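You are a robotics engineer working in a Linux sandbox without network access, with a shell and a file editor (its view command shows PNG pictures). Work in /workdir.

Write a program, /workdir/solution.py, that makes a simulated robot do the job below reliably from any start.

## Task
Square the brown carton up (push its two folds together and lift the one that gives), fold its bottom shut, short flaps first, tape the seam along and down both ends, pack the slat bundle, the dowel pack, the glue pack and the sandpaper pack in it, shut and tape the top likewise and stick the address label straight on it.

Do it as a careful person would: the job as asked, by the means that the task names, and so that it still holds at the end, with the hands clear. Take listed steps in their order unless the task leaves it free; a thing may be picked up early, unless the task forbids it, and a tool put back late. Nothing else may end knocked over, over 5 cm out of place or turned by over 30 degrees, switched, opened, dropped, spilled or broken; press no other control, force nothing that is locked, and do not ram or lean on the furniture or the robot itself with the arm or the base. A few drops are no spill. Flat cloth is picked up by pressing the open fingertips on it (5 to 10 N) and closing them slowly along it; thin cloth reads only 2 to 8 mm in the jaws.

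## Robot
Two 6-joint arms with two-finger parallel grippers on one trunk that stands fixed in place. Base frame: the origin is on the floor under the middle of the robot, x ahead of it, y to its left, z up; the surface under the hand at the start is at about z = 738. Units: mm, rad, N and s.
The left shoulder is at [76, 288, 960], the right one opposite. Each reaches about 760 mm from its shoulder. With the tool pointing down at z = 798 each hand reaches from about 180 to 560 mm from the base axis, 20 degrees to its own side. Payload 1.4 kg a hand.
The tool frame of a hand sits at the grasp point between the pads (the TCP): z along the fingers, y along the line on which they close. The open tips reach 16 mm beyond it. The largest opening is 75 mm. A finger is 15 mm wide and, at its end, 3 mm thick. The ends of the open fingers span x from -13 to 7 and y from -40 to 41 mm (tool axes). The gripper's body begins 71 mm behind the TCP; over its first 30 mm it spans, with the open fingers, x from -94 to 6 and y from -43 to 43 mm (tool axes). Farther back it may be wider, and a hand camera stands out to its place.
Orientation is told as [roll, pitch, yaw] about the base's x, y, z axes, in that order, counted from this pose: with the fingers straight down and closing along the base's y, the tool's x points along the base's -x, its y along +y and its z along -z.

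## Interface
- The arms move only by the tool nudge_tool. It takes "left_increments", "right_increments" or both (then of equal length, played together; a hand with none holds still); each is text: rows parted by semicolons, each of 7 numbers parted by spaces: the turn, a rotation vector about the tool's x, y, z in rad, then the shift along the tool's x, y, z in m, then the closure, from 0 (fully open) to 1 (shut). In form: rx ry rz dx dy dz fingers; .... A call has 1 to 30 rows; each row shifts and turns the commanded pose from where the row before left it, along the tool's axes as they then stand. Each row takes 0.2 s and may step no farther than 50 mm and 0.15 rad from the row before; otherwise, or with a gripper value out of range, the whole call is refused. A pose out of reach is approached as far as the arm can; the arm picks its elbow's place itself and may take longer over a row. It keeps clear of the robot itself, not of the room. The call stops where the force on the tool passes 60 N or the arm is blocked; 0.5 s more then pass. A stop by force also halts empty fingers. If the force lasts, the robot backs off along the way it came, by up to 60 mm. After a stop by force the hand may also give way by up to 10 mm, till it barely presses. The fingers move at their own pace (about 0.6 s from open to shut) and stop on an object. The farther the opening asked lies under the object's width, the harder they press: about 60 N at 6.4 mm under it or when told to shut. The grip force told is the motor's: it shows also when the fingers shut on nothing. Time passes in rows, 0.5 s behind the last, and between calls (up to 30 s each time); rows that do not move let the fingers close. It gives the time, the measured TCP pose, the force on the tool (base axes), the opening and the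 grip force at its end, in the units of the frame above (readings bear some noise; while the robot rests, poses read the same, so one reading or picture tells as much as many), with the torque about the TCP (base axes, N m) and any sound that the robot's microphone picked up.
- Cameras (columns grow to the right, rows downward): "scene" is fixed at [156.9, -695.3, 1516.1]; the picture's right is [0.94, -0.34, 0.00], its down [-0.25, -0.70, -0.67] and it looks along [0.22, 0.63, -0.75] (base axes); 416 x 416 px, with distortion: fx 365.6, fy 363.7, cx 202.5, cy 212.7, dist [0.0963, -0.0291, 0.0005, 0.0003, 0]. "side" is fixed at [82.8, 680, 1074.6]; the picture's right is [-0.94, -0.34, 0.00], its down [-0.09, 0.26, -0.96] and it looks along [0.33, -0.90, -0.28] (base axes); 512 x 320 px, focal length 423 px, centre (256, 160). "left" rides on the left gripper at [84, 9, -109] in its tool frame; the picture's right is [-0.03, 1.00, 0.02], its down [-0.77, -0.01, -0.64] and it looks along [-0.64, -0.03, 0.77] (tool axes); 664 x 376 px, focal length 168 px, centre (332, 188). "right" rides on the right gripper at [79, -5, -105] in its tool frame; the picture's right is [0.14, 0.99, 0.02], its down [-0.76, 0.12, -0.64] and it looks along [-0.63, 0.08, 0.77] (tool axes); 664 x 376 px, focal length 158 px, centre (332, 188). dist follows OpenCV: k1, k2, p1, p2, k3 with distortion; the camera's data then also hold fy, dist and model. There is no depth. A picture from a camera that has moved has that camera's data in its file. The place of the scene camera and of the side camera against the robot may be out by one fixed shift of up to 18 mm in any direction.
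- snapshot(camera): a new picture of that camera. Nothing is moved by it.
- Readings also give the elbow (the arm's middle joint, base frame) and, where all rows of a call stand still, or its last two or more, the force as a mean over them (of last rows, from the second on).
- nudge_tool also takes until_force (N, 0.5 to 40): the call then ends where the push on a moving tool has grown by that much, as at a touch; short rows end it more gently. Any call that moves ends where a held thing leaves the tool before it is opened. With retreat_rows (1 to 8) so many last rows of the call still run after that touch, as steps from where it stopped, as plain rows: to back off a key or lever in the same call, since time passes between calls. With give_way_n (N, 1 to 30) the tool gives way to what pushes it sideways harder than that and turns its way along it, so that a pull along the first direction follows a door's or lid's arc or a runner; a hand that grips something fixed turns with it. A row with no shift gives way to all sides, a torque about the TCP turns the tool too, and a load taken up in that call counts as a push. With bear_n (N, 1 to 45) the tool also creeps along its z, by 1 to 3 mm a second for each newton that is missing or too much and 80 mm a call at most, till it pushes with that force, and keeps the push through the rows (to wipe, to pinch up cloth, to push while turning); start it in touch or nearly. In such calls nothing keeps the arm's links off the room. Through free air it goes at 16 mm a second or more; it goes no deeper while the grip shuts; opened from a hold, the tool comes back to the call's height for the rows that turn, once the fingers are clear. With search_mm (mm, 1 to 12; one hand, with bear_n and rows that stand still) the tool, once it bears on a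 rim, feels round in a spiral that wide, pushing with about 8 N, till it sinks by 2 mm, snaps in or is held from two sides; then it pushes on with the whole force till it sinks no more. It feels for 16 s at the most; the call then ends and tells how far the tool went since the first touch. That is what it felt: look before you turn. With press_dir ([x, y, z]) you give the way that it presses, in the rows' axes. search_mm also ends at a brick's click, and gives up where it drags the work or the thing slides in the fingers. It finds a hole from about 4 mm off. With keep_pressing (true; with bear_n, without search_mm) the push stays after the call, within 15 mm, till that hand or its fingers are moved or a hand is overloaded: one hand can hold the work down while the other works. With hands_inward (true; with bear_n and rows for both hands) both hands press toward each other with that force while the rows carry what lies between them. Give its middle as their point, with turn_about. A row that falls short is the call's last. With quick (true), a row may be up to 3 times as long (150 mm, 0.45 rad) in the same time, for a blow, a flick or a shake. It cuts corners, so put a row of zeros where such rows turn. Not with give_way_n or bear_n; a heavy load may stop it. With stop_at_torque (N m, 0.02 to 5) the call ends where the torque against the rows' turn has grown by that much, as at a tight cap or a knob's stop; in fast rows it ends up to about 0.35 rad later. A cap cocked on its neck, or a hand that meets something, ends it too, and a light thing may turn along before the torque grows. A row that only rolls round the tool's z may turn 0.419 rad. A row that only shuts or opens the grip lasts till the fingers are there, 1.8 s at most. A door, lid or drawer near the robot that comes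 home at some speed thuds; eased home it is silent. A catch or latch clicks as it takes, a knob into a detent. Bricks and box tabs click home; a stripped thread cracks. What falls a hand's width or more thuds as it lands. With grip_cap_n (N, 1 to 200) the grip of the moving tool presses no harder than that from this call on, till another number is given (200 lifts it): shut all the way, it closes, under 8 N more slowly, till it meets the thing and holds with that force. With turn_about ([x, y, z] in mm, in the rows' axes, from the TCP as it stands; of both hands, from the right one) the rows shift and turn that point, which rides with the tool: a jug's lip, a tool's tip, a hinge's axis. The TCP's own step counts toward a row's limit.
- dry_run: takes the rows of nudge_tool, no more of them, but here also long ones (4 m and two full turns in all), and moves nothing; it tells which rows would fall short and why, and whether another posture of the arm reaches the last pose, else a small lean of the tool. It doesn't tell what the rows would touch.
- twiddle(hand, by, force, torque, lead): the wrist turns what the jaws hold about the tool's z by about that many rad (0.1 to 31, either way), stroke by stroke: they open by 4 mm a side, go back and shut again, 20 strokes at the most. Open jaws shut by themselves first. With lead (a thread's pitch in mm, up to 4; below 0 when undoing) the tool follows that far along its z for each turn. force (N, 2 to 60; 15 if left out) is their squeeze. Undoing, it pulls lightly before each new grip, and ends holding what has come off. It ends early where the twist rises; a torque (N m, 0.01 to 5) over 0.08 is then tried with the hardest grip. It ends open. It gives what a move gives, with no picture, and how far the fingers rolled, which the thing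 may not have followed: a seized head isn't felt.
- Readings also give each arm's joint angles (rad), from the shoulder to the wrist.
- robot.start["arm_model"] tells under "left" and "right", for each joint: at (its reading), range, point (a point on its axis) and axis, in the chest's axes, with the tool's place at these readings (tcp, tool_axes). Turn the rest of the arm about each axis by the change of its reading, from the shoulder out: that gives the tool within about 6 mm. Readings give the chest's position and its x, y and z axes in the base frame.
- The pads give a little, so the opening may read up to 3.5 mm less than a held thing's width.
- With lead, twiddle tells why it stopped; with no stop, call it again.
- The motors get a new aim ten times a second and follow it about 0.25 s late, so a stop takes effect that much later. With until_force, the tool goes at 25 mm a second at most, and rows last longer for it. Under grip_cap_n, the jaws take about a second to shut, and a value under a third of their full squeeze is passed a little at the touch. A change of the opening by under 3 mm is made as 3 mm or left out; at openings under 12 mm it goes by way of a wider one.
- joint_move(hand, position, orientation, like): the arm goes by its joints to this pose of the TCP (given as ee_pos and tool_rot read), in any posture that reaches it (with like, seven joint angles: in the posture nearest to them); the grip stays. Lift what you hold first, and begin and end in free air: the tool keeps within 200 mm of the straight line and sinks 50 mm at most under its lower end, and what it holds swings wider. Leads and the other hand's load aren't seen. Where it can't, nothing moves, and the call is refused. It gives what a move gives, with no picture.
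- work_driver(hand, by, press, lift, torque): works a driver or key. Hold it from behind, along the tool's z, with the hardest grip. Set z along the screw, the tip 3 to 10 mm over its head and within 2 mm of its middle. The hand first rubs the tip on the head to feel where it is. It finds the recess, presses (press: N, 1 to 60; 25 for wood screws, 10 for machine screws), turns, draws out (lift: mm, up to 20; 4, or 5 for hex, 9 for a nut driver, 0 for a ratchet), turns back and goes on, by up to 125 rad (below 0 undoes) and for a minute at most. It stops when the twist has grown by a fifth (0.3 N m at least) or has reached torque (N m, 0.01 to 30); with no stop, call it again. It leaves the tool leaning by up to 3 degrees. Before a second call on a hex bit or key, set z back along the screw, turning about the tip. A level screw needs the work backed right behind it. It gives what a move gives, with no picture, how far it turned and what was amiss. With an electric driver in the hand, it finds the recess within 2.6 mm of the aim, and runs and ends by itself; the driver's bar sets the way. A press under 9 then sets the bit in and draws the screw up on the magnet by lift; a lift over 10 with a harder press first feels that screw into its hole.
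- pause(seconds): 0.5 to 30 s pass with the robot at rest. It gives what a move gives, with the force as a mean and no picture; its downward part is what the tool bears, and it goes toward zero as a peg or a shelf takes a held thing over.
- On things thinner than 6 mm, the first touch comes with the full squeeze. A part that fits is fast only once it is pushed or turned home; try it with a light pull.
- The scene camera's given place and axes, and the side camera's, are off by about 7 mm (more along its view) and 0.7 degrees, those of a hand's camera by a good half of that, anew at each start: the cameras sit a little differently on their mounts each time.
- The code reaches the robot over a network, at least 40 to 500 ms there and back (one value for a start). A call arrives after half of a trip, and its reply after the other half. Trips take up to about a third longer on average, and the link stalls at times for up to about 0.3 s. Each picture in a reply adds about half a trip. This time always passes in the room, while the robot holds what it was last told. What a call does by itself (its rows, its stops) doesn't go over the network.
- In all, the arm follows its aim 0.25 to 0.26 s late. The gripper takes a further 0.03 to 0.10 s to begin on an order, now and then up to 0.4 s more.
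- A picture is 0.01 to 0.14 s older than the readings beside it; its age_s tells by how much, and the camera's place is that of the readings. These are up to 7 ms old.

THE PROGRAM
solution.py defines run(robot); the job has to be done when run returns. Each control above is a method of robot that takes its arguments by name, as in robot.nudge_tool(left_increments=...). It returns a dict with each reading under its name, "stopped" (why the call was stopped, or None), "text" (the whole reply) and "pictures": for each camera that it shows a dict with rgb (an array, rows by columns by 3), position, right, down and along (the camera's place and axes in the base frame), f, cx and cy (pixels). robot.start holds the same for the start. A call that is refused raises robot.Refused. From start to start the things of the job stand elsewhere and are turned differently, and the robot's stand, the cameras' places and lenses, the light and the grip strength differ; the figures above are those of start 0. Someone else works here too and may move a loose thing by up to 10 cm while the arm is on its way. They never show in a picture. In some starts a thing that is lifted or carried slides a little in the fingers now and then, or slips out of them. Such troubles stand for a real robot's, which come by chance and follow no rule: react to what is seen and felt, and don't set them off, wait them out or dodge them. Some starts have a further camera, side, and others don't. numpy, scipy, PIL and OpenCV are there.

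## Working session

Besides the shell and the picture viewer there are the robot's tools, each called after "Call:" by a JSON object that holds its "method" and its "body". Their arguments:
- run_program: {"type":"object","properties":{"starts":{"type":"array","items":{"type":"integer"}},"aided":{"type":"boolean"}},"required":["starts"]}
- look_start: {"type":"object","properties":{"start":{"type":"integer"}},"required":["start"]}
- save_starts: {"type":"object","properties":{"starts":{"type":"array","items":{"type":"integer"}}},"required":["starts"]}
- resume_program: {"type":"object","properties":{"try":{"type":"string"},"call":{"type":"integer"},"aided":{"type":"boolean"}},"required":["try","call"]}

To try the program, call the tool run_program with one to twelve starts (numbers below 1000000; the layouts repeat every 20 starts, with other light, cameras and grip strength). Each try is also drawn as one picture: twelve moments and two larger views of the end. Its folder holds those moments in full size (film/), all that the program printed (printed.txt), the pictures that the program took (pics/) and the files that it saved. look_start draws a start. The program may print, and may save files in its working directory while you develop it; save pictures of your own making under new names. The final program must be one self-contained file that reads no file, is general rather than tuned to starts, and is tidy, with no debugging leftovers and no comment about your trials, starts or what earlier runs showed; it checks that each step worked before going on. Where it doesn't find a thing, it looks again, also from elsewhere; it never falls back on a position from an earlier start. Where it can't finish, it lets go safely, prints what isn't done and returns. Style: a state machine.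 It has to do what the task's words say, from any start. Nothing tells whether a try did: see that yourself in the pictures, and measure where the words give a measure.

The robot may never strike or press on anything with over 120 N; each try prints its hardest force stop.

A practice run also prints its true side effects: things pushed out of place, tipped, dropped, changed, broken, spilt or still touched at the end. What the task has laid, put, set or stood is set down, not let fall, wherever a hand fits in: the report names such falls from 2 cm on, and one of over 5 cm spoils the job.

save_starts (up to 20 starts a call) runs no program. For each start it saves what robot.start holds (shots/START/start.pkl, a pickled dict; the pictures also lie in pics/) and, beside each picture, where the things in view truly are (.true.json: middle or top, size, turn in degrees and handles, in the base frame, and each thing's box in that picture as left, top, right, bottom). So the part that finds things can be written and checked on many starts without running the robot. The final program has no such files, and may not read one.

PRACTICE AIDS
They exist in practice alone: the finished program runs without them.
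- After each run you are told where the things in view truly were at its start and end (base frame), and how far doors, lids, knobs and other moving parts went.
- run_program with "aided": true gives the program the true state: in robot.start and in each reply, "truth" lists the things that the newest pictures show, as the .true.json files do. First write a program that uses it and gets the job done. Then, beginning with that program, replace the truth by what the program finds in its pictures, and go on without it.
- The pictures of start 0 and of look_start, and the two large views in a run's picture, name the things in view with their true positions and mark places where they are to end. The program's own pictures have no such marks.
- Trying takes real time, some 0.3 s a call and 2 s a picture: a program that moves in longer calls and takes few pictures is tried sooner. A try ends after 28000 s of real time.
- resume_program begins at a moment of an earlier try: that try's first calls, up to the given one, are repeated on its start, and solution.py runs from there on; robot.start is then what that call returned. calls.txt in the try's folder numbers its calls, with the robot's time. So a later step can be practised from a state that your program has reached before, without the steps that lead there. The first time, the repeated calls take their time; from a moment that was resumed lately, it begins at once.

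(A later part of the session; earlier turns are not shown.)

```bash
cd /workdir; cat runs/054_start0/out.txt; cat runs/054_start0/moves.txt; ls runs/054_start0/pics; cat dev/bench.py
```

```text
== exp call 209 t 0 cpu 0
   213 inspect C(361 -36 y-85 p90 s88|0 0 0 0) [] 
   213 plan push it along 24 l az0 tilt0 cam[-9 -5 0] r az0 tilt0 cam[-3 -10 0]
   217 glance C(361 -37 y-85 p90 s88|0 0 0 0) [1] 
     peek 220 C(361 -37 y-85 p90 s88|0 0 0 0)  [413 190 24] [454 -251 5]
     peek 223 C(361 -36 y-85 p90 s88|0 0 0 0)  [414 182 25] [450 -241 3]
     peek 226 C(354 -25 y-82 p90 s88|0 0 0 0)  [425 154 18] [452 -224 2]
     peek 229 C(353 -28 y-83 p90 s88|0 0 0 0)  [425 131 10] [435 -242 2]
     peek 232 C(352 -42 y-85 p90 s88|0 0 0 0)  [436 53 12] [383 -312 2]
   237 inspect C(353 -35 y-84 p90 s88|0 0 0 0) [] 
DONE
210 l [330 103 208] e[1 1 -2] F[-0 -0 -1] w0
212 r [269 -179 113] e[3 -0 4] F[1 1 0] w0
214 l [411 192 54] e[0 -3 5] F[-0 -0 0] w0
215 r [452 -254 53] e[1 1 4] F[-2 0 -1] w0
218 l [413 190 24] e[2 -1 25] F[-1 2 11] w0 | r [454 -251 5] e[3 1 6] F[-0 -0 0] w0
221 l [414 182 25] e[1 6 26] F[0 2 8] w0 | r [450 -241 3] e[1 -4 4] F[-1 -0 0] w0
224 l [425 154 18] e[5 0 15] F[-1 0 0] w0 | r [452 -224 2] e[2 -9 4] F[-0 -2 -0] w0
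227 l [425 131 10] e[1 5 6] F[-1 -1 1] w0 | r [435 -242 2] e[6 2 4] F[1 1 2] w0
230 l [436 53 12] e[2 5 8] F[0 1 1] w0 | r [383 -312 2] e[12 6 5] F[0 1 -0] w0
233 l [435 87 47] e[-3 -3 -2] F[0 0 -0] w0 | r [359 -353 48] e[-0 1 -1] F[0 1 -1] w0
234 l [262 96 146] e[1 0 -1] F[1 -1 -1] w0
236 r [371 -192 140] e[-2 -5 -1] F[-1 -0 -1] w0
244_right.json
244_right.png
246_left.json
246_left.png
248_right.json
248_right.png
251_left.json
251_left.png
252_right.json
252_right.png
254_left.json
254_left.png
255_right.json
255_right.png
257_left.json
257_left.png
258_right.json
258_right.png
260_left.json
260_left.png
261_right.json
261_right.png
263_left.json
263_left.png
265_right.json
265_right.png
267_left.json
267_left.png
268_right.json
268_right.png
271_left.json
271_left.png
273_right.json
273_right.png


# ---------------------------------------------------------------- what is known of the bench, and skills for working at it
HOME = vec(-0.3, 0.0, 1.5, 1.2, 1.7, -0.2)
ASIDE = vec(-0.9, 0.0, 1.6, 1.2, 2.2, -0.2)
SURVEY = [HOME, (0.1, 0.5, 1.9, 1.3, 0.9, 1.1), (-0.5, 0.2, 2.2, 0.3, 1.1, 1.9), (0.1, 0.2, 2.3, -0.2, 1.3, 1.9),
          (0.5, 0.5, 1.4, 1.4, 2.1, 1.1), (-0.7, -0.1, 1.7, 1.3, 1.8, -0.4), (0.3, 0.6, 1.7, 1.1, 2.5, -1.6),
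          (0.0, 0.2, 2.3, 1.0, 2.4, -1.8), (0.7, 0.1, 2.2, 1.4, 1.6, -1.8)]
HEADINGS = {"tape gun": range(-90, 91, 10), "flat carton": range(-132, -47, 6), "label": range(-40, 41, 10),
            "leaflet": range(-21, 22, 3)}
GUN_BALLS = vec((-140, -17, 0, 18), (-110, -17, 0, 18), (-80, -17, 0, 18), (140, -49, 14, 15), (140, -49, -14, 15),
                (128, -20, 16, 10), (128, -20, -16, 10), (100, -25, -12, 17),
                *[(35 + 30 * math.cos(a), 9 + 30 * math.sin(a), 0, 29) for a in np.radians(range(0, 360, 60))])
GUN_WEIGHT, GUN_CENTRE = 4.5, vec(15, -5, 0)
NEAR = 14.0                             # mm by which a thing may be off its expected place without a new plan


def balls_in_hand(thing, grip):
    """Balls that cover a held thing, in tool axes."""
    if thing.name == "tape gun":
        balls = GUN_BALLS
    else:
        (length, width), radius = thing.half[:2] - thing.half[2], thing.half[2]
        balls = vec(*[(x, y, 0, radius) for x in np.linspace(-length, length, 5) for y in (-width, width)])
    return np.column_stack([apply(inverse(grip), balls[:, :3]), balls[:, 3]])


def pack_grips(pack):
    """Tool poses in a pack's axes that take it by its width, and how much each is liked."""
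    grips, liking = [], []
    for pitch, roll, flip in itertools.product((0, -15, 15, 30, 42, -30), (0, -12, 12), (0, 1)):
        R = about(2, math.pi * flip) @ about(0, rad(roll)) @ about(1, -rad(pitch)) @ frame((0, 0, 0), DOWN)
        lowest = apply(R, [(x, y, 16) for x in (-13, 7) for y in (-35, 35)])[:, 2].min()
        grips.append(shifted(R, -2 * R[:3, 0] * EX + EZ * (max(5 - pack.half[2], pack.half[2] - 24) - lowest)))
        liking.append(-abs(pitch) / 8 - abs(roll))
    return np.array(grips), np.array(liking)


def pinches(half_width, depth):
    """Tool poses that pinch a sheet near its edge, and where along it (x is the sheet's normal, z points over the edge)."""
    grips, places = [], []
    for slant, along, flip in itertools.product(np.radians(range(-90, 91, 15)), np.linspace(-half_width, half_width, 7), (1, -1)):
        fingers = vec(0, -math.sin(slant), -math.cos(slant))
        grip = frame((0, along, depth), aim(fingers, flip * np.cross(EX, fingers)))
        body = np.column_stack([apply(grip, HAND_BALLS[:, :3]), HAND_BALLS[:, 3]])
        if gap_to_box(body, frame((0, 0, depth - 100)), vec(0, half_width + 15, 114)).min() > 3:
            grips.append(grip)
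            places.append(along)
    return np.array(grips), np.array(places)


def above(hand, T, rise):
    """Tool poses over these. High up, the arm gets there only with the fingers leaning outward."""
    foot = placed(*np.moveaxis(T[..., :3, 3], -1, 0), np.arctan2(T[..., 1, 3] - 300 * SIDE[hand], T[..., 0, 3] - 60))
    along_jaws = rise * EZ - min(rise, 115) * T[..., 2:3, 1] * T[..., :3, 1]
    return shifted(foot @ about(1, -rad(max(rise - 115, 0) / 6)) @ inverse(foot) @ T, along_jaws)


def drawn_back(T, distance=55):
    return T @ placed(0, 0, -distance)


class Bench:
    def __init__(self, robot):
        self.arms = Arms(robot)
        self.table, self.floor = None, 740.0
        self.things, self.carton, self.packed = {}, None, []
        self.held = {}                  # hand: the thing and the tool's pose in its axes

    # ------------------------------------------------------------ room to move
    def around(self, *without):
        """Boxes for the table, the walls behind and beside it, and the things on it but the carton."""
        skipped = [*without, *self.packed, *(thing for thing, _ in self.held.values())]
        boxes = [(self.table, TABLE_HALF * (3, 3, 1)), (self.table @ frame(TABLE_HALF * (2, 0, 0)), TABLE_HALF * (1, 3, 20)),
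                 (self.table @ frame(TABLE_HALF * (0, -2.05, 0)), TABLE_HALF * (3, 1, 20))]
        return boxes + [box for thing in self.things.values() if thing not in skipped for box in thing.boxes()]

    def scene(self, *without):
        return self.around(*without) + self.carton.boxes()

    def on_table(self, points, margin=0.0):
        return covered(points, [(self.table, TABLE_HALF)], -margin)

    def plan(self, options, scenes, purpose):
        """The way for each hand that works. A hand that doesn't is taken out of the other's way."""
        score, ways = choose(options, scenes)
        if score < ENOUGH:
            raise Trouble(f"there is no room to {purpose}")
        for hand, way in ways.items():
            if OTHER[hand] not in ways:
                q = np.vstack([self.arms.joints(hand), joints_for(hand, options[hand].poses[way])[0]])
                self.make_way(OTHER[hand], arm_balls(hand, np.linspace(q[:-1], q[1:], 3).reshape(-1, 6), 40).reshape(1, -1, 4))
        return ways

    def handiest(self, options, scenes):
        return max(options, key=lambda h: rate(h, options[h], scenes).max())

    def make_way(self, hand, balls):
        if gap_between(self.arms.balls(hand), balls)[0] < 70 and hand not in self.held:
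            self.take_view(hand, self.carton.pose()[:3, 3], avoid=balls)

    def go(self, goals):
        """Takes the hands to free poses, one after the other."""
        arms = self.arms
        room = {h: arm_balls(h, joints_for(h, T)[0], arms.width(h), arms.carried[h]) for h, T in goals.items()}
        gap = lambda h: gap_between(room[h], arms.balls(OTHER[h]))[0]
        order = sorted(goals, key=gap, reverse=True)
        if gap(order[0]) < 15:
            arms.travel(OTHER[order[0]], tool_pose(OTHER[order[0]], ASIDE), self.scene())
        for hand in order:
            arms.travel(hand, goals[hand], self.scene())

    def back_off(self, hand):
        """Draws a hand away from whatever it is close to."""
        T = self.arms.pose(hand)
        ways = np.array([unit(d) for d in itertools.product((-1, 0, 1), (-1, 0, 1), (0, 1, 3)) if any(d)] + [-T[:3, 2]])
        poses = shifted(T, ways[:, None] * vec(20, 40, 60)[:, None])
        q, margin = joints_for(hand, poses)
        balls = arm_balls(hand, q.reshape(-1, 6), self.arms.width(hand), self.arms.carried[hand])
        gaps = np.min([gap_to_self(hand, balls), gap_between(balls, self.arms.balls(OTHER[hand])),
                       gap_to_boxes(balls, self.scene())], 0).reshape(-1, 3)
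        merit = np.minimum(gaps, 30).sum(1) - 15 * ways @ T[:3, 2] + 2000 * np.minimum(margin.min(1) - 0.04, 0)
        self.arms.move({hand: [T, poses[merit.argmax(), -1]]}, step=15)

    # ------------------------------------------------------------ looking
    def take_stock(self, views):
        """Learns the arms' errors, the table and where everything lies from views of the whole table."""
        errors, height, _ = calibrate(views, self.arms.errors, self.floor, match_marks, (20, 20, 8, 8, 3, 3, 1.5, 1.5, 1, 1))
        errors, height, _ = calibrate(views, errors, height, match_grain, (6, 3, 2, 1, 1, 1))
        flat = self.find_all(views, find_table(views, height), ["tape gun", "flat carton"])["flat carton"]
        for tolerances in ((4, 2, 1, 1), (1, 0.5, 0.5, 0.5)):
            errors, height, share = calibrate(views, errors, height, match_grain, tolerances, flat.boxes())
        if share < 0.4:
            raise Trouble("the views of the table don't agree")
        self.table, self.floor = find_table(views, height), height
        self.things = self.find_all(views, self.table, KINDS)
        self.arms.errors = errors
        self.arms.aimed = {h: self.arms.pose(h) for h in HANDS}
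        self.carton = Carton(0, 0, height, 0, SQUARE, rad(88)).moved(self.things.pop("flat carton").pose)

    @staticmethod
    def find_all(views, table, names):
        found, (ahead, aside, _) = {}, apply(inverse(table), MAP).transpose(2, 0, 1)
        for thing in map(Thing, names):
            thing.pose, thing.half, thing.clarity = thing.search(
                views, table, [box for other in found.values() for box in other.boxes()],
                {"leaflet": ahead > 0, "label": aside < 150}.get(thing.name, True),
                yaw_of(table) + np.radians(HEADINGS.get(thing.name, range(0, 180, 12))))
            if thing.clarity < 0.1:
                raise Trouble(f"the {thing.name} isn't found")
            found[thing.name] = thing
        return found

    def take_view(self, hand, target, distances=(290, 400), avoid=None, unlike=()):
        """Takes a hand to where its camera sees the target, from another side than the cameras at unlike."""
        poses = viewpoints(target, distances)
        scores, q = rate(hand, Options(poses[:, None], self.arms.width(hand), touching=0), [self.around()]), joints_for(hand, poses)[0]
        poses, q = poses[scores >= 20], q[scores >= 20]
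        if not len(q):
            raise Trouble(f"the {hand} camera can't get a view")
        balls, sights = arm_balls(hand, q, self.arms.width(hand)), (poses @ CAMERA)[:, :3, 3] - target
        others = [self.arms.balls(OTHER[hand])] + ([] if avoid is None else [avoid])
        gap = np.min([gap_between(balls, b) - 35 for b in others] + [gap_to_boxes(balls, self.scene())], 0)
        merit = np.minimum(gap, 40) - 2 * np.abs(q - self.arms.joints(hand)).max(1) + np.minimum(SIDE[hand] * poses[:, 1, 3] - 100, 0) / 12
        for eye in unlike:
            merit -= 20 * np.maximum(sights @ unit(eye - target) / np.linalg.norm(sights, axis=1), 0.3)
        self.arms.travel(hand, poses[merit.argmax()] if gap[merit.argmax()] > 5 else tool_pose(hand, ASIDE), self.scene())

    def views_of(self, target, hands, distances=(290, 400), views=()):
        """These views and one more from each of the hands, each from another side."""
        views = list(views)
        for hand in hands:
            if hand not in self.held:
                self.take_view(hand, target, distances, unlike=[view.pose[:3, 3] for view in views])
                views.append(self.arms.look(hand))
        return views

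    def see_carton(self, views):
        return True

    def inspect(self):
        """Looks the carton over from two sides, and from more if that leaves doubt."""
        views = []
        for _ in range(3):
            views = self.views_of(self.carton.pose()[:3, 3], HANDS, views=views)
            if self.see_carton(views):
                return
        raise Trouble("the carton isn't found")

    def glance(self):
        """Looks at the carton from where the hands are, just before they touch it."""
        before = self.carton.pose()
        if not self.see_carton([self.arms.look(h) for h in HANDS]) or apart(before, self.carton.pose()) > NEAR:
            raise Trouble("the carton has moved")

    def see_thing(self, thing, views, reach):
        others = [box for other in self.things.values() if other is not thing for box in other.boxes()] + [self.footprint(self.carton)]
        yaws = yaw_of(thing.pose) + np.radians(range(-84, 85, 12) if thing.name in PACKS else range(-50, 51, 10))
        pose, half, fit = thing.fit(views, self.floor, *thing.pose[:2, 3], yaw_of(thing.pose))
        if fit < 0.7 * thing.clarity:
            pose, half, fit = thing.search(views, self.table, others, np.linalg.norm(MAP[..., :2] - thing.pose[:2, 3], axis=-1) < reach, yaws)
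        NOTE.append("fit %.2f/%.2f" % (fit, thing.clarity))
        if fit > 0.55 * thing.clarity:
            thing.pose, thing.half = pose, half
        return fit > 0.55 * thing.clarity

    def examine(self, thing):
        """Finds a thing again from close by, or else from farther off."""
        hand, views = "left" if thing.pose[1, 3] > 0 else "right", []
        for distances, reach in (((200, 330), 130), ((300, 450), 250), ((350, 520), 700)):
            views = self.views_of(thing.pose[:3, 3], [hand] * 2, distances, views)
            if self.see_thing(thing, views, reach):
                return
        raise Trouble(f"the {thing.name} isn't found")

    def check_on(self, thing, hand):
        """Looks at a thing from over it, just before the hand touches it."""
        before = thing.pose
        if not self.see_thing(thing, [self.arms.look(hand)], 130) or apart(before, thing.pose) > 1.5 * NEAR:
            thing.pose = before
            self.examine(thing)
            raise Trouble(f"the {thing.name} has moved")

    @staticmethod
    def footprint(carton, margin=0.0):
        lying = carton.pitch > 1
        return carton.place(), vec(124 + 87 * abs(math.sin(carton.shear)), 136 if lying else 89, 0) + margin

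    # ------------------------------------------------------------ pushing with the fingertips
    def plan_touch(self, points, scenes, purpose, turns=None):
        """How to turn the shut hands so that their fingertips can go through these points."""
        turns = turns or {h: TURNS for h in points}
        ways = self.plan({h: Options(tips_at(points[h], turns[h])) for h in points}, scenes, purpose)
        for hand in points:
            self.arms.grip(hand, 0)
        return {h: turns[h][way] for h, way in ways.items()}

    @staticmethod
    def touching(hand, R, point, force=(0, 0, 0)):
        return leaning(hand, frame(point - R @ TIP, R), force, TIP)

    @staticmethod
    def shove_options(start, goal, contacts, steepness):
        """For fingertips that push a thing along; a contact is a point of its side and the way out from there."""
        stages = [(start, 22, 50), (start, 18, 0), (blend(start, goal, 0.5), 8, 0), (goal, 8, 0), (goal, 22, 50)]
        options = {}
        for h, (point, out) in contacts.items():
            turns = TURNS[(TURNS[:, 2, 2] < -steepness) & ((TURNS[:, :, 2] @ stages[2][0][:3, :3] @ out < 0.01) | (len(contacts) == 1))]
            options[h] = Options(tips_at([apply(T, point + gap * out + up * EZ) for T, gap, up in stages], turns), liking=-10 * turns[:, 2, 2])
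        return options, [stage[0] for stage in stages]

    def shove(self, start, goal, contacts, steepness, force, scene_at, check):
        options, stages = self.shove_options(start, goal, contacts, steepness)
        ways = self.plan(options, [scene_at(T) for T in stages], "push it along")
        poses = lambda T, gap, up=0, force=0.0: {
            h: self.touching(h, options[h].poses[ways[h], 0, :3, :3], apply(T, point + gap * out + up * EZ), -force * T[:3, :3] @ out)
            for h, (point, out) in contacts.items()}
        for hand in contacts:
            self.arms.grip(hand, 0)
        self.go(poses(start, 22, 50))
        start = check()
        steps = [(start, 18, 25), (start, 18), (start, 3), *[(blend(start, goal, s), 3, 0, force) for s in np.linspace(0, 1, 12)]]
        for part in (steps, [(goal, 3), (goal, 18), (goal, 22, 50)]):
            self.arms.move({h: [poses(*step)[h] for step in part] for h in contacts}, step=10)

    def slide_carton(self, goal):
        """Slides the flat carton between two fingertips at its folds, or turns the shut one by its long walls."""
        carton, start = self.carton, self.carton.place()
        if carton.pitch:
            choices = [{h: (vec(-SIDE[h] * 204, ahead, -1), -SIDE[h] * EX) for h in HANDS} for ahead in (0, 35, -35, 70, -70, 100, 115)]
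        else:
            way, height = np.sign(wrap(yaw_of(goal) - carton.yaw)), top_of(carton)[2, 3] - self.floor - 25
            choices = [{h: (s * SIDE[h] * point + height * EZ, s * SIDE[h] * out) for h in HANDS} for s in (1, -1)
                       for point, out in ((vec(-80 * way, 89, 0), EY), (vec(124, 55 * way, 0), EX))]
        scene_at = lambda T: self.around() + carton.moved(T).boxes()

        def rating(contacts):
            options, stages = self.shove_options(start, goal, contacts, 0.7)
            return min(choose(options, [scene_at(T) for T in stages])[0], 20)

        def check():
            self.glance()
            return self.carton.place()

        self.shove(start, goal, max(choices, key=rating), 0.7, 4.0 if carton.pitch else 0.0, scene_at, check)
        self.carton = self.carton.moved(goal)
        self.inspect()

    # ------------------------------------------------------------ picking up and putting down
    def carry_options(self, thing, grips, liking, goals, rise):
        """For each hand, every grip with every goal: over the thing, at it, over the goal and at that."""
        last = (goals[:, None] @ grips).reshape(-1, 4, 4)
        first, liking = np.tile(thing.pose @ grips, (len(goals), 1, 1)), np.broadcast_to(liking, (len(goals), len(grips))).ravel()
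        return {h: Options(np.stack([above(h, first, 55), first, above(h, last, rise), last], 1), self.jaws_for(thing) - 8, liking=liking)
                for h in HANDS}

    @staticmethod
    def width_of(thing):
        return 2 * (GUN_HANDLE[1] if thing.name == "tape gun" else thing.half)[1]

    def jaws_for(self, thing):
        return min(self.width_of(thing) + 26, WIDEST)

    def holds(self, hand):
        return hand in self.held and abs(self.arms.width(hand) - self.width_of(self.held[hand][0])) < 10

    def pick(self, thing, hand, grip, rise):
        arms = self.arms
        arms.grip(hand, self.jaws_for(thing))
        self.go({hand: shifted(thing.pose @ grip, 55 * EZ)})
        self.check_on(thing, hand)
        arms.move({hand: [shifted(thing.pose @ grip, up * EZ) for up in (45, 0)]}, step=12)
        arms.grip(hand, 0, 200 if thing.name == "tape gun" else 22)
        grip = inverse(thing.pose) @ blend(thing.pose @ grip, arms.pose(hand), 0.5)
        self.held[hand], arms.carried[hand] = (thing, grip), balls_in_hand(thing, grip)
        if thing.name == "tape gun":
            arms.weight[hand] = GUN_WEIGHT, apply(inverse(grip), GUN_CENTRE)
        if self.holds(hand):
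            arms.move({hand: shifted(thing.pose @ grip, rise * EZ)}, step=12)
        if not self.holds(hand):
            raise Trouble(f"the {thing.name} isn't in the hand")

    def put_down(self, hand, goal, rise=55):
        """Lowers the held thing, which hangs over its goal, and lets go of it."""
        arms, (thing, grip) = self.arms, self.held[hand]
        if not self.holds(hand):
            raise Trouble(f"the {thing.name} has slipped out")
        arms.move({hand: [above(hand, goal @ grip, up) for up in (min(rise, 115), 10, -3)]}, step=15, rows=3)
        arms.weight[hand] = 0.0, TIP
        arms.move({hand: shifted(goal @ grip, -3 * EZ)}, rows=3)
        arms.grip(hand, min(arms.width(hand) + 14, WIDEST))
        self.forget_load(hand)
        thing.pose = goal
        arms.move({hand: [above(hand, goal @ grip, up) for up in (np.clip(rise, 55, 115), max(rise, 55))]}, step=20)

    def forget_load(self, hand):
        del self.held[hand]
        self.arms.carried[hand], self.arms.weight[hand] = NO_BALLS, (0.0, TIP)

    def is_free(self, thing, poses, zones=(), margin=22.0):
        """Whether the thing would lie on the table at these poses, off all other things and out of the zones."""
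        boxes = thing.boxes(np.eye(4))
        spread = np.stack(np.meshgrid(np.linspace(-1, 1, 5), (-1, 1), 0), -1).reshape(-1, 3)
        rim = np.vstack([apply(part, spread * half) for part, half in boxes])
        points = rim @ poses[..., :3, :3].swapaxes(-1, -2) + poses[..., None, :3, 3]
        others = [box for other in self.things.values() if other is not thing for box in other.boxes()] + [self.footprint(self.carton)]
        borne = self.on_table(points[..., len(spread) * (len(boxes) > 1):, :], margin)
        return borne.all(-1) & ~(covered(points, others, margin) | covered(points, zones)).any(-1)
```

```bash
cd /workdir; cat dev/arms.py dev/carton.py dev/hook.py
```

```text
# ---------------------------------------------------------------- moving the arms
TIP = vec(-3, 0, 16)                    # the end of the shut fingers, in tool axes
CAMERA = frame((82, 0, -107), aim((-0.64, 0, 0.77), EY))
WIDEST = 75.0


class Trouble(Exception):
    """A step didn't work."""


class Arms:
    """Both arms. Poses are true ones: the errors of the motors' readings are taken out here."""

    def __init__(self, robot):
        self.robot, self.reading, self.heard = robot, robot.start, []
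        self.errors = {h: 0 * ERROR_SPREAD for h in HANDS}
        self.opening = {h: WIDEST for h in HANDS}
        self.carried = {h: NO_BALLS for h in HANDS}
        self.weight = {h: (0.0, TIP) for h in HANDS}
        self.command = {h: self.read_pose(h) for h in HANDS}
        self.aimed = {h: self.pose(h) for h in HANDS}

    def read_pose(self, hand):
        return frame(self.reading[hand + "_ee_pos"], Rotation.from_euler("xyz", self.reading[hand + "_tool_rot"]).as_matrix() @ DOWN)

    def read_joints(self, hand):
        return np.delete(self.reading[hand + "_joint angles"], 2)

    def joints(self, hand):
        q = self.read_joints(hand)
        strain = np.clip(q - joints_for(hand, self.command[hand])[0], -0.5, 0.5)
        return q + sag(q) + self.errors[hand][:6] + JOINT_FLEX * JOINT_STIFFNESS * strain

    def pose(self, hand):
        return shifted(tool_pose(hand, self.joints(hand)), self.errors[hand][12:])

    def tip(self, hand):
        return apply(self.pose(hand), TIP)

    def width(self, hand):
        return self.reading[hand + "_gripper_width"]

    def balls(self, hand):
        return arm_balls(hand, self.joints(hand), self.width(hand), self.carried[hand]) + (*self.errors[hand][12:], 0)

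    def motor_pose(self, hand, T):
        """What the motors are told so that the loaded arm comes to a true pose."""
        q = joints_for(hand, shifted(T, -self.errors[hand][12:]))[0]
        weight, centre = self.weight[hand]
        if weight:
            q = q + jacobian(hand, q, centre)[2] * weight * (1 / JOINT_STIFFNESS + JOINT_FLEX)
        return tool_pose(hand, np.clip(q - sag(q) - self.errors[hand][:6], JOINT_LOW + (0, 0, 0.3, 0.02, 0, 0.02), JOINT_HIGH - 0.02))

    def move(self, paths, step=30.0, rows=1):
        """Moves the hands together through their poses, by at most step mm in a row."""
        paths = {h: np.reshape(path, (-1, 4, 4)) for h, path in paths.items()}
        tracks = {h: [self.command[h]] for h in paths}
        for i in range(max(map(len, paths.values()))):
            legs = {h: (tracks[h][-1], self.motor_pose(h, path[min(i, len(path) - 1)])) for h, path in paths.items()}
            changes = [inverse(A) @ B for A, B in legs.values()]
            n = math.ceil(max([rows] + [np.linalg.norm(D[:3, 3]) / step for D in changes]
                              + [np.linalg.norm(to_rotvec(D[:3, :3])) / 0.13 for D in changes]))
            for h, (A, B) in legs.items():
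                tracks[h] += [blend(A, B, (k + 1) / n) for k in range(n)]
        self.aimed.update({h: path[-1] for h, path in paths.items()})
        for first in range(0, len(tracks[h]) - 1, 30):
            self.play({h: track[first:first + 31] for h, track in tracks.items()})

    def play(self, tracks, **settings):
        rows = {}
        for h, track in tracks.items():
            changes = [inverse(A) @ B for A, B in zip(track, track[1:])]
            rows[h + "_increments"] = ";".join(" ".join(f"{v:.7f}" for v in (
                *to_rotvec(D[:3, :3]), *D[:3, 3] / 1000, 1 - self.opening[h] / WIDEST)) for D in changes)
        self.reading = self.robot.nudge_tool(**rows, **settings)
        self.command.update({h: track[-1] for h, track in tracks.items()})
        self.heard += re.findall(r"\w+", " ".join(re.findall(r"heard:(.*)", self.reading["text"])))
        if self.reading["stopped"] or "out of reach" in self.reading["text"]:
            for h in tracks:
                self.command[h] = self.read_pose(h)
                self.aimed[h] = self.pose(h)
            raise Trouble(f"the move ended early: {self.reading['stopped'] or 'out of reach'}")

    def grip(self, hand, opening, force=200):
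        if opening != self.opening[hand]:
            self.opening[hand] = opening
            self.play({hand: [self.command[hand]] * 3}, grip_cap_n=force)

    def wait(self, seconds):
        self.reading = self.robot.pause(seconds=seconds)

    def route(self, hand, goal, boxes, alone=False):
        """Poses that lead to a goal, clear of the boxes and of the other arm."""
        other = self.balls(OTHER[hand])

        def gap(q):
            balls = arm_balls(hand, q, self.width(hand), self.carried[hand])
            return np.min([gap_to_self(hand, balls), gap_between(balls, other) + (1000 if alone else -10), gap_to_boxes(balls, boxes)], 0)

        ends = joints_for(hand, self.aimed[hand])[0], joints_for(hand, goal)[0]
        path = find_path(*ends, gap, 35.0) or find_path(*ends, gap, 20.0)
        if path is None:
            raise Trouble(f"the {hand} arm finds no free way")
        way = np.r_[0, np.cumsum(np.abs(np.diff(path, axis=0) * (1.4, 1.4, 1.2, 1, 1, 1)).max(1) + 1e-9)]
        shares = np.linspace(0, way[-1], int(way[-1] / 0.085) + 2)[1:]
        return [tool_pose(hand, q) for q in np.column_stack([np.interp(shares, way, angles) for angles in np.transpose(path)])]

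    def travel(self, hand, goal, boxes):
        self.move({hand: self.route(hand, goal, boxes)}, step=45)
        if np.linalg.norm(self.tip(hand) - apply(goal, TIP)) > 30:
            raise Trouble(f"the {hand} arm met something on its way")

    def look(self, hand):
        picture = self.robot.snapshot(camera=hand)["pictures"][hand]
        view = View(hand, picture, self.read_pose(hand), {h: self.joints(h) - self.errors[h][:6] for h in HANDS},
                    {h: self.width(h) for h in HANDS})
        return view.place(self.errors, self.carried)


# ---------------------------------------------------------------- the carton
SQUARE = math.pi / 2
REACH_OF_WALL, HINGE_HEIGHT, FLAP, TOP = (122.0, 87.0), (46.5, 50.5), 86.0, 52.5


class Carton(NamedTuple):
    """Its x runs along the seam and its z toward the end in work. That end points up, or sideways at a square pitch.

    The sides are numbered round z from +x, so 0 and 2 bear the short flaps. A flap's angle grows as it is folded in."""
    x: float
    y: float
    floor: float
    yaw: float
    pitch: float = 0.0
    shear: float = 0.0
    flap0: float = 0.0
    flap1: float = 0.0
    flap2: float = 0.0
    flap3: float = 0.0
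    other_flaps: float = 0.0

    def angle(self, side):
        return self[6 + side]

    def folded(self, sides, angle):
        return self._replace(**{f"flap{side}": angle for side in sides})

    def moved(self, place):
        return self._replace(x=place[..., 0, 3], y=place[..., 1, 3], yaw=yaw_of(place))

    def place(self):
        return placed(self.x, self.y, self.floor, self.yaw)

    def pose(self):
        height = ((REACH_OF_WALL[1] * np.cos(self.shear) + 2) * np.abs(np.sin(self.pitch))
                  + (TOP + (FLAP - 2) * np.cos(self.other_flaps)) * np.cos(self.pitch))
        return placed(self.x, self.y, self.floor + height, self.yaw) @ about(0, self.pitch)

    def hinge(self, side, angle=0.0):
        """The pose of a flap at this angle: x out of its outer face, z from the middle of the hinge to its edge."""
        reach, height = REACH_OF_WALL[side % 2], HINGE_HEIGHT[side % 2]
        wall = (placed(reach * np.sin(self.shear), reach * np.cos(self.shear), height, SQUARE) if side % 2
                else placed(reach, 0, height, -self.shear))
        return self.pose() @ about(2, math.pi * (side // 2)) @ wall @ about(1, -angle)

    def boxes(self, without=()):
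        boxes = []
        for side in range(4):
            hinge, width, height = self.hinge(side), REACH_OF_WALL[1 - side % 2], HINGE_HEIGHT[side % 2]
            flap = vec(2, width - 4, FLAP / 2)
            boxes += [(hinge @ placed(0, 0, -height), vec(2, width, height)),
                      (hinge @ placed(0, 0, -2 * height) @ about(1, self.other_flaps) @ placed(0, 0, -FLAP / 2), flap)]
            if side not in without:
                boxes.append((hinge @ about(1, -self.angle(side)) @ placed(0, 0, FLAP / 2), flap))
        return boxes

# ================= development harness
import pickle, time, traceback, sys, os
np.set_printoptions(precision=0, suppress=True, linewidth=200, floatmode='fixed', formatter={'float':lambda v:'%.0f'%v})
_out=open('out.txt','w')
def LOG(*a): _out.write(' '.join(map(str,a))+'\n'); _out.flush()
def show(c): return 'C(%.0f %.0f y%.0f p%.0f s%.0f|%.0f %.0f %.0f %.0f)'%(c.x,c.y,*np.degrees(c[3:10]))
def xyy(T): return '(%.0f %.0f y%.0f)'%(T[0,3],T[1,3],np.degrees(yaw_of(T)))
def dsc(R): z=R[:3,2]; return 'az%.0f tilt%.0f cam%s'%(np.degrees(math.atan2(z[1],z[0])),np.degrees(math.acos(np.clip(-z[2],-1,1))),R[:3,0]*10)
class Proxy:
    def __init__(s,r): s.r=r; s.n=0; s.start=r.start; s.Refused=r.Refused; s.truth={}; s.fresh={}; s.t=0
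    def take(s,r):
        s.n+=1; s.t=r.get('time',s.t); return r
    def snapshot(s,**k):
        r=s.take(s.r.snapshot(**k)); t={t['name'].replace('brown carton ',''):t for t in r.get('truth') or []}; s.truth.update(t); s.fresh.update(t); return r
    def nudge_tool(s,**k):
        r=s.take(s.r.nudge_tool(**k)); s.fresh={}
        extra=[l for l in r['text'].split('\n') if l and not l.startswith(('stops so','time','left_','right_','chest')) and 'joints allow' not in l]
        if extra: LOG('   >>',s.n,*[e[:150] for e in extra])
        return r
    def pause(s,**k): s.fresh={}; return s.take(s.r.pause(**k))
def true_carton(t,prior,top):
    A=[];B=[]; a=[v for v in (t.get('left wall',{}).get('now'),t.get('right wall',{}).get('now'),180-t['back wall']['now'] if 'back wall' in t else None) if v is not None]
    if not a: return None
    s,c=math.sin(rad(a[0])),math.cos(rad(a[0])); W=dict(front=(87*s,87*c,50.5),back=(-87*s,-87*c,50.5),left=(0,122,46.5),right=(0,-122,46.5))
    for n,(px,py,h) in W.items():
        for e,sg in(('top',1),('bottom',-1)):
            k='%s %s flap'%(n,e)
            if k in t: A.append([px,py,sg*h]); B.append(t[k]['pivot'])
        k=n+' wall' if n!='front' else 'brown carton'
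        if k in t: A.append([px,py,0]); B.append(t[k]['centre'])
    A=np.array(A,float);B=np.array(B,float)
    if len(A)<3 or np.linalg.svd(A-A.mean(0))[1][1]<20: return None
    R=Rotation.align_vectors(B-B.mean(0),A-A.mean(0))[0].as_matrix(); p=B.mean(0)-R@A.mean(0)
    top=top and R[2,2]>-.7; z=R[:,2]*(1 if top else -1); x=R[:,1]; lying=abs(z[2])<.7
    x=x*np.sign(np.cross(z,x)[2] if lying else x[:2]@(math.cos(prior.yaw),math.sin(prior.yaw))); M=np.column_stack([x,np.cross(z,x),z]).T@R
    b=M@(*W['back'][:2],0); fl=list(prior[6:10]); miss=[]
    for n,w in W.items():
        d=M@(*w[:2],0); side=(0 if d[0]>0 else 2) if n in('left','right') else (1 if d[1]>0 else 3); k='%s %s flap'%(n,'top' if top else 'bottom')
        if k in t: fl[side]=rad(t[k]['now'])
        else: miss.append(side)
    tilt=np.degrees(max(abs(x[2]),abs(z[2]) if lying else math.acos(min(z[2],1))))
    other=[round(v['now']) for k,v in t.items() if ('bottom' if top else 'top')+' flap' in k and abs(v['now']-90*top)>6]
    return Carton(p[0],p[1],prior.floor,math.atan2(x[1],x[0]),SQUARE*lying,math.atan(b[0]/b[1]),*fl,SQUARE*top),miss,('TILT %.0f '%tilt if tilt>4 else '')+('other %s'%other if other else '')
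class Dev(Job):
    looks=[]
    def truth(s):
        r=s.arms.robot; return true_carton(r.fresh,s.carton,bool(s.carton.other_flaps))
    def see_carton(s,views,*a,**k):
        r=s.arms.robot; who=sys._getframe(1).f_code.co_name; prior=s.carton
        if FAKE: return True
        t=s.truth()
        if t is None and r.truth: r.snapshot(camera='scene'); t=s.truth()
        if SAVE: Dev.looks.append(dict(call=r.n,who=who,state=s.state,prior=tuple(prior),truth=t and tuple(t[0]),miss=t and t[1],note=t and t[2],views=[dict(v.__dict__,image=cv2.imencode('.png',np.uint8(np.exp(v.image)-7.5))[1],free=np.packbits(v.free)) for v in views]))
        if TRUE_CARTON:
            ok=t is not None
            if ok: s.carton=t[0]
            LOG('  ',r.n,who,show(s.carton),*(t[1:] if ok else ['NONE']))
        else:
            ok=Job.see_carton(s,views,*a,**k); LOG('  ',r.n,who,ok,show(s.carton),*([show(t[0]),t[2]] if t else []))
        return ok
    def see_thing(s,thing,views,reach):
        if FAKE: return True
        b=thing.pose; ok=Job.see_thing(s,thing,views,reach); t=s.arms.robot.fresh.get({'tape gun':'red tape gun','label':'address label'}.get(thing.name,thing.name))
        if SAVE: Dev.looks.append(dict(call=s.arms.robot.n,who='thing',name=thing.name,prior=b,half=thing.half,truth=t,views=[dict(v.__dict__,image=cv2.imencode('.png',np.uint8(np.exp(v.image)-7.5))[1],free=np.packbits(v.free)) for v in views]))
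        LOG('  ',s.arms.robot.n,'see',thing.name[:5],len(views),ok,xyy(thing.pose),'d%.0f'%apart(b,thing.pose),*(['err',np.r_[thing.pose[:2,3]-t['centre'][:2],np.degrees(wrap(yaw_of(thing.pose)-rad(t['yaw']),SQUARE))]] if t else []),NOTE.pop()); return ok
    def plan(s,options,scenes,purpose):
        t=time.process_time(); ways=Job.plan(s,options,scenes,purpose)
        LOG('  ',s.arms.robot.n,'plan',purpose,'%.0f'%LAST[0],*['%s %s'%(h[0],dsc(options[h].poses[w,1])) for h,w in ways.items()]); return ways
    def choose_places(s):
        f=FAKE and '/tmp/fake/%d/places.pkl'%s.arms.robot.r.layout
        if f and os.path.exists(f): s.places=pickle.load(open(f,'rb')); return s.clear_space
        r=Job.choose_places(s)
        if f: pickle.dump(s.places,open(f,'wb'))
        return r
    def take_stock(s,views):
        if not FAKE: return Job.take_stock(s,views)
        s.table,th=pickle.load(open('/workdir/dev/found.pkl','rb'))[s.arms.robot.r.layout]; s.floor=s.table[2,3]+50
        for n,(p,h) in th.items(): k=s.things[n]=Thing(n); k.pose,k.half=p,h
        s.carton=Carton(0,0,s.floor,0,SQUARE,rad(88)).moved(s.things.pop('flat carton').pose)
def why(hand,T,boxes,opening=0,carried=NO_BALLS,other=None):
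    q,m=joints_for(hand,T); b=arm_balls(hand,q,opening,carried); g=np.array([gap_to_box(b,*x)[0] for x in boxes]); i,j=np.unravel_index(g.argmin(),g.shape)
    LOG('     why',hand,T[:3,3],dsc(T),'q',np.round(q,2).tolist(),'m %.2f self %.0f box %d ball %d gap %.0f'%(m,gap_to_self(hand,b)[0],i,j-len(carried),g.min()),'' if other is None else 'other %.0f'%gap_between(b,other)[0])
_moves=open('moves.txt','w'); _play=Arms.play; FLOOR=[0]
def play(s,tracks,**k):
    try: _play(s,tracks,**k)
    finally: _moves.write('%d '%s.robot.n+' | '.join('%s %s e%s F%s w%.0f'%(h[0],s.tip(h)-FLOOR[0]*EZ,s.tip(h)-apply(s.aimed[h],TIP),vec(*s.reading[h+'_force']),s.width(h)) for h in tracks)+'\n'); _moves.flush()
Arms.play=play
_route=Arms.route
def route(s,h,g,b,alone=False):
    try: return _route(s,h,g,b,alone)
    except Trouble:
        for T in (s.aimed[h],g): why(h,T,b,s.width(h),s.carried[h],s.balls(OTHER[h]))
        LOG('     other',s.tip(OTHER[h]),np.round(s.joints(OTHER[h]),2).tolist()); raise
Arms.route=route
NOTE=[]; LAST=[0]; _choose=choose
def choose(*a):
    r=_choose(*a); LAST[0]=r[0]; return r
def dump(job):
    d=dict(job.__dict__); d['arms']={k:v for k,v in job.arms.__dict__.items() if k not in('robot','look')}; d['things']={n:t.__dict__ for n,t in job.things.items()}; d['packed']=[t.name for t in job.packed]; d['carton']=job.carton and tuple(job.carton); d['held']={}; d['views']=[]
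    return pickle.dumps(d)
def PEEK(job,*cams):
    if FAKE: return
    r=job.arms.robot
    for c in cams or ('scene',):
        try: r.snapshot(camera=c)
        except r.Refused: r.snapshot(camera='scene')
    t=job.truth(); LOG('     peek',r.n,*([show(t[0]),t[2]] if t else []),*[job.arms.tip(h)-(0,0,job.floor) for h in HANDS])
def run(robot):
    global FAKE
    FAKE=type(robot).__name__=='Fake'; r=Proxy(robot); states={}; Dev.looks=[]
    if RESUME:
        d=pickle.loads(pickle.load(open(RESUME[0]+'/states.pkl','rb'))[RESUME[1]]); r.start=d['arms']['reading']; job=Dev(r); a=job.arms; a.__dict__.update(d.pop('arms')); job.__dict__.update(d); r.n=RESUME[1]
        job.things={n:Thing(n) for n in d['things']}
        for n,t in job.things.items(): t.__dict__.update(d['things'][n])
        job.packed=[job.things[n] for n in d['packed']]; job.carton=Carton(*d['carton']); state=getattr(job,RESUME[2] or job.state)
        if FAKE: robot.T=dict(a.command); robot.start.update(a.reading)
    else: job=Dev(r); state=job.survey
    if FAKE: robot.job=job; job.arms.look=lambda h:type('V',(),dict(pose=job.arms.pose(h)@CAMERA,hand=h))
    troubles=0; count={}
    try:
        while state:
            FLOOR[0]=job.floor; n=job.state=state.__name__; states.setdefault(r.n,dump(job)); count[n]=count.get(n,0)+1
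            LOG('==',n,'call',r.n,'t %.0f cpu %.0f'%(r.t,time.process_time()))
            if n==STOP[0] and job.strips>=STOP[1] or count[n]>12: LOG('STOP',n); break
            try:
                state=state()
                if n=='choose_places': LOG('   floor %.1f'%job.floor,show(job.carton),*[k+xyy(T) for k,T in job.places.items()])
            except Trouble as e:
                LOG('TROUBLE',r.n,n,e,'%.0f'%LAST[0],[f.name for f in traceback.extract_tb(e.__traceback__)[2:]]); troubles+=1
                if job.carton: PEEK(job)
                if troubles>=TROUBLES: break
                job.let_go()
                if job.carton: job.inspect()
        else: LOG('DONE')
    except Exception: LOG('CRASH',traceback.format_exc()[-900:])
    pickle.dump(states,open('states.pkl','wb'))
    if SAVE and not FAKE: pickle.dump(Dev.looks,open('looks.pkl','wb'))
RESUME=None; STOP=('',0); TROUBLES=2; TRUE_CARTON=True; SAVE=True
```

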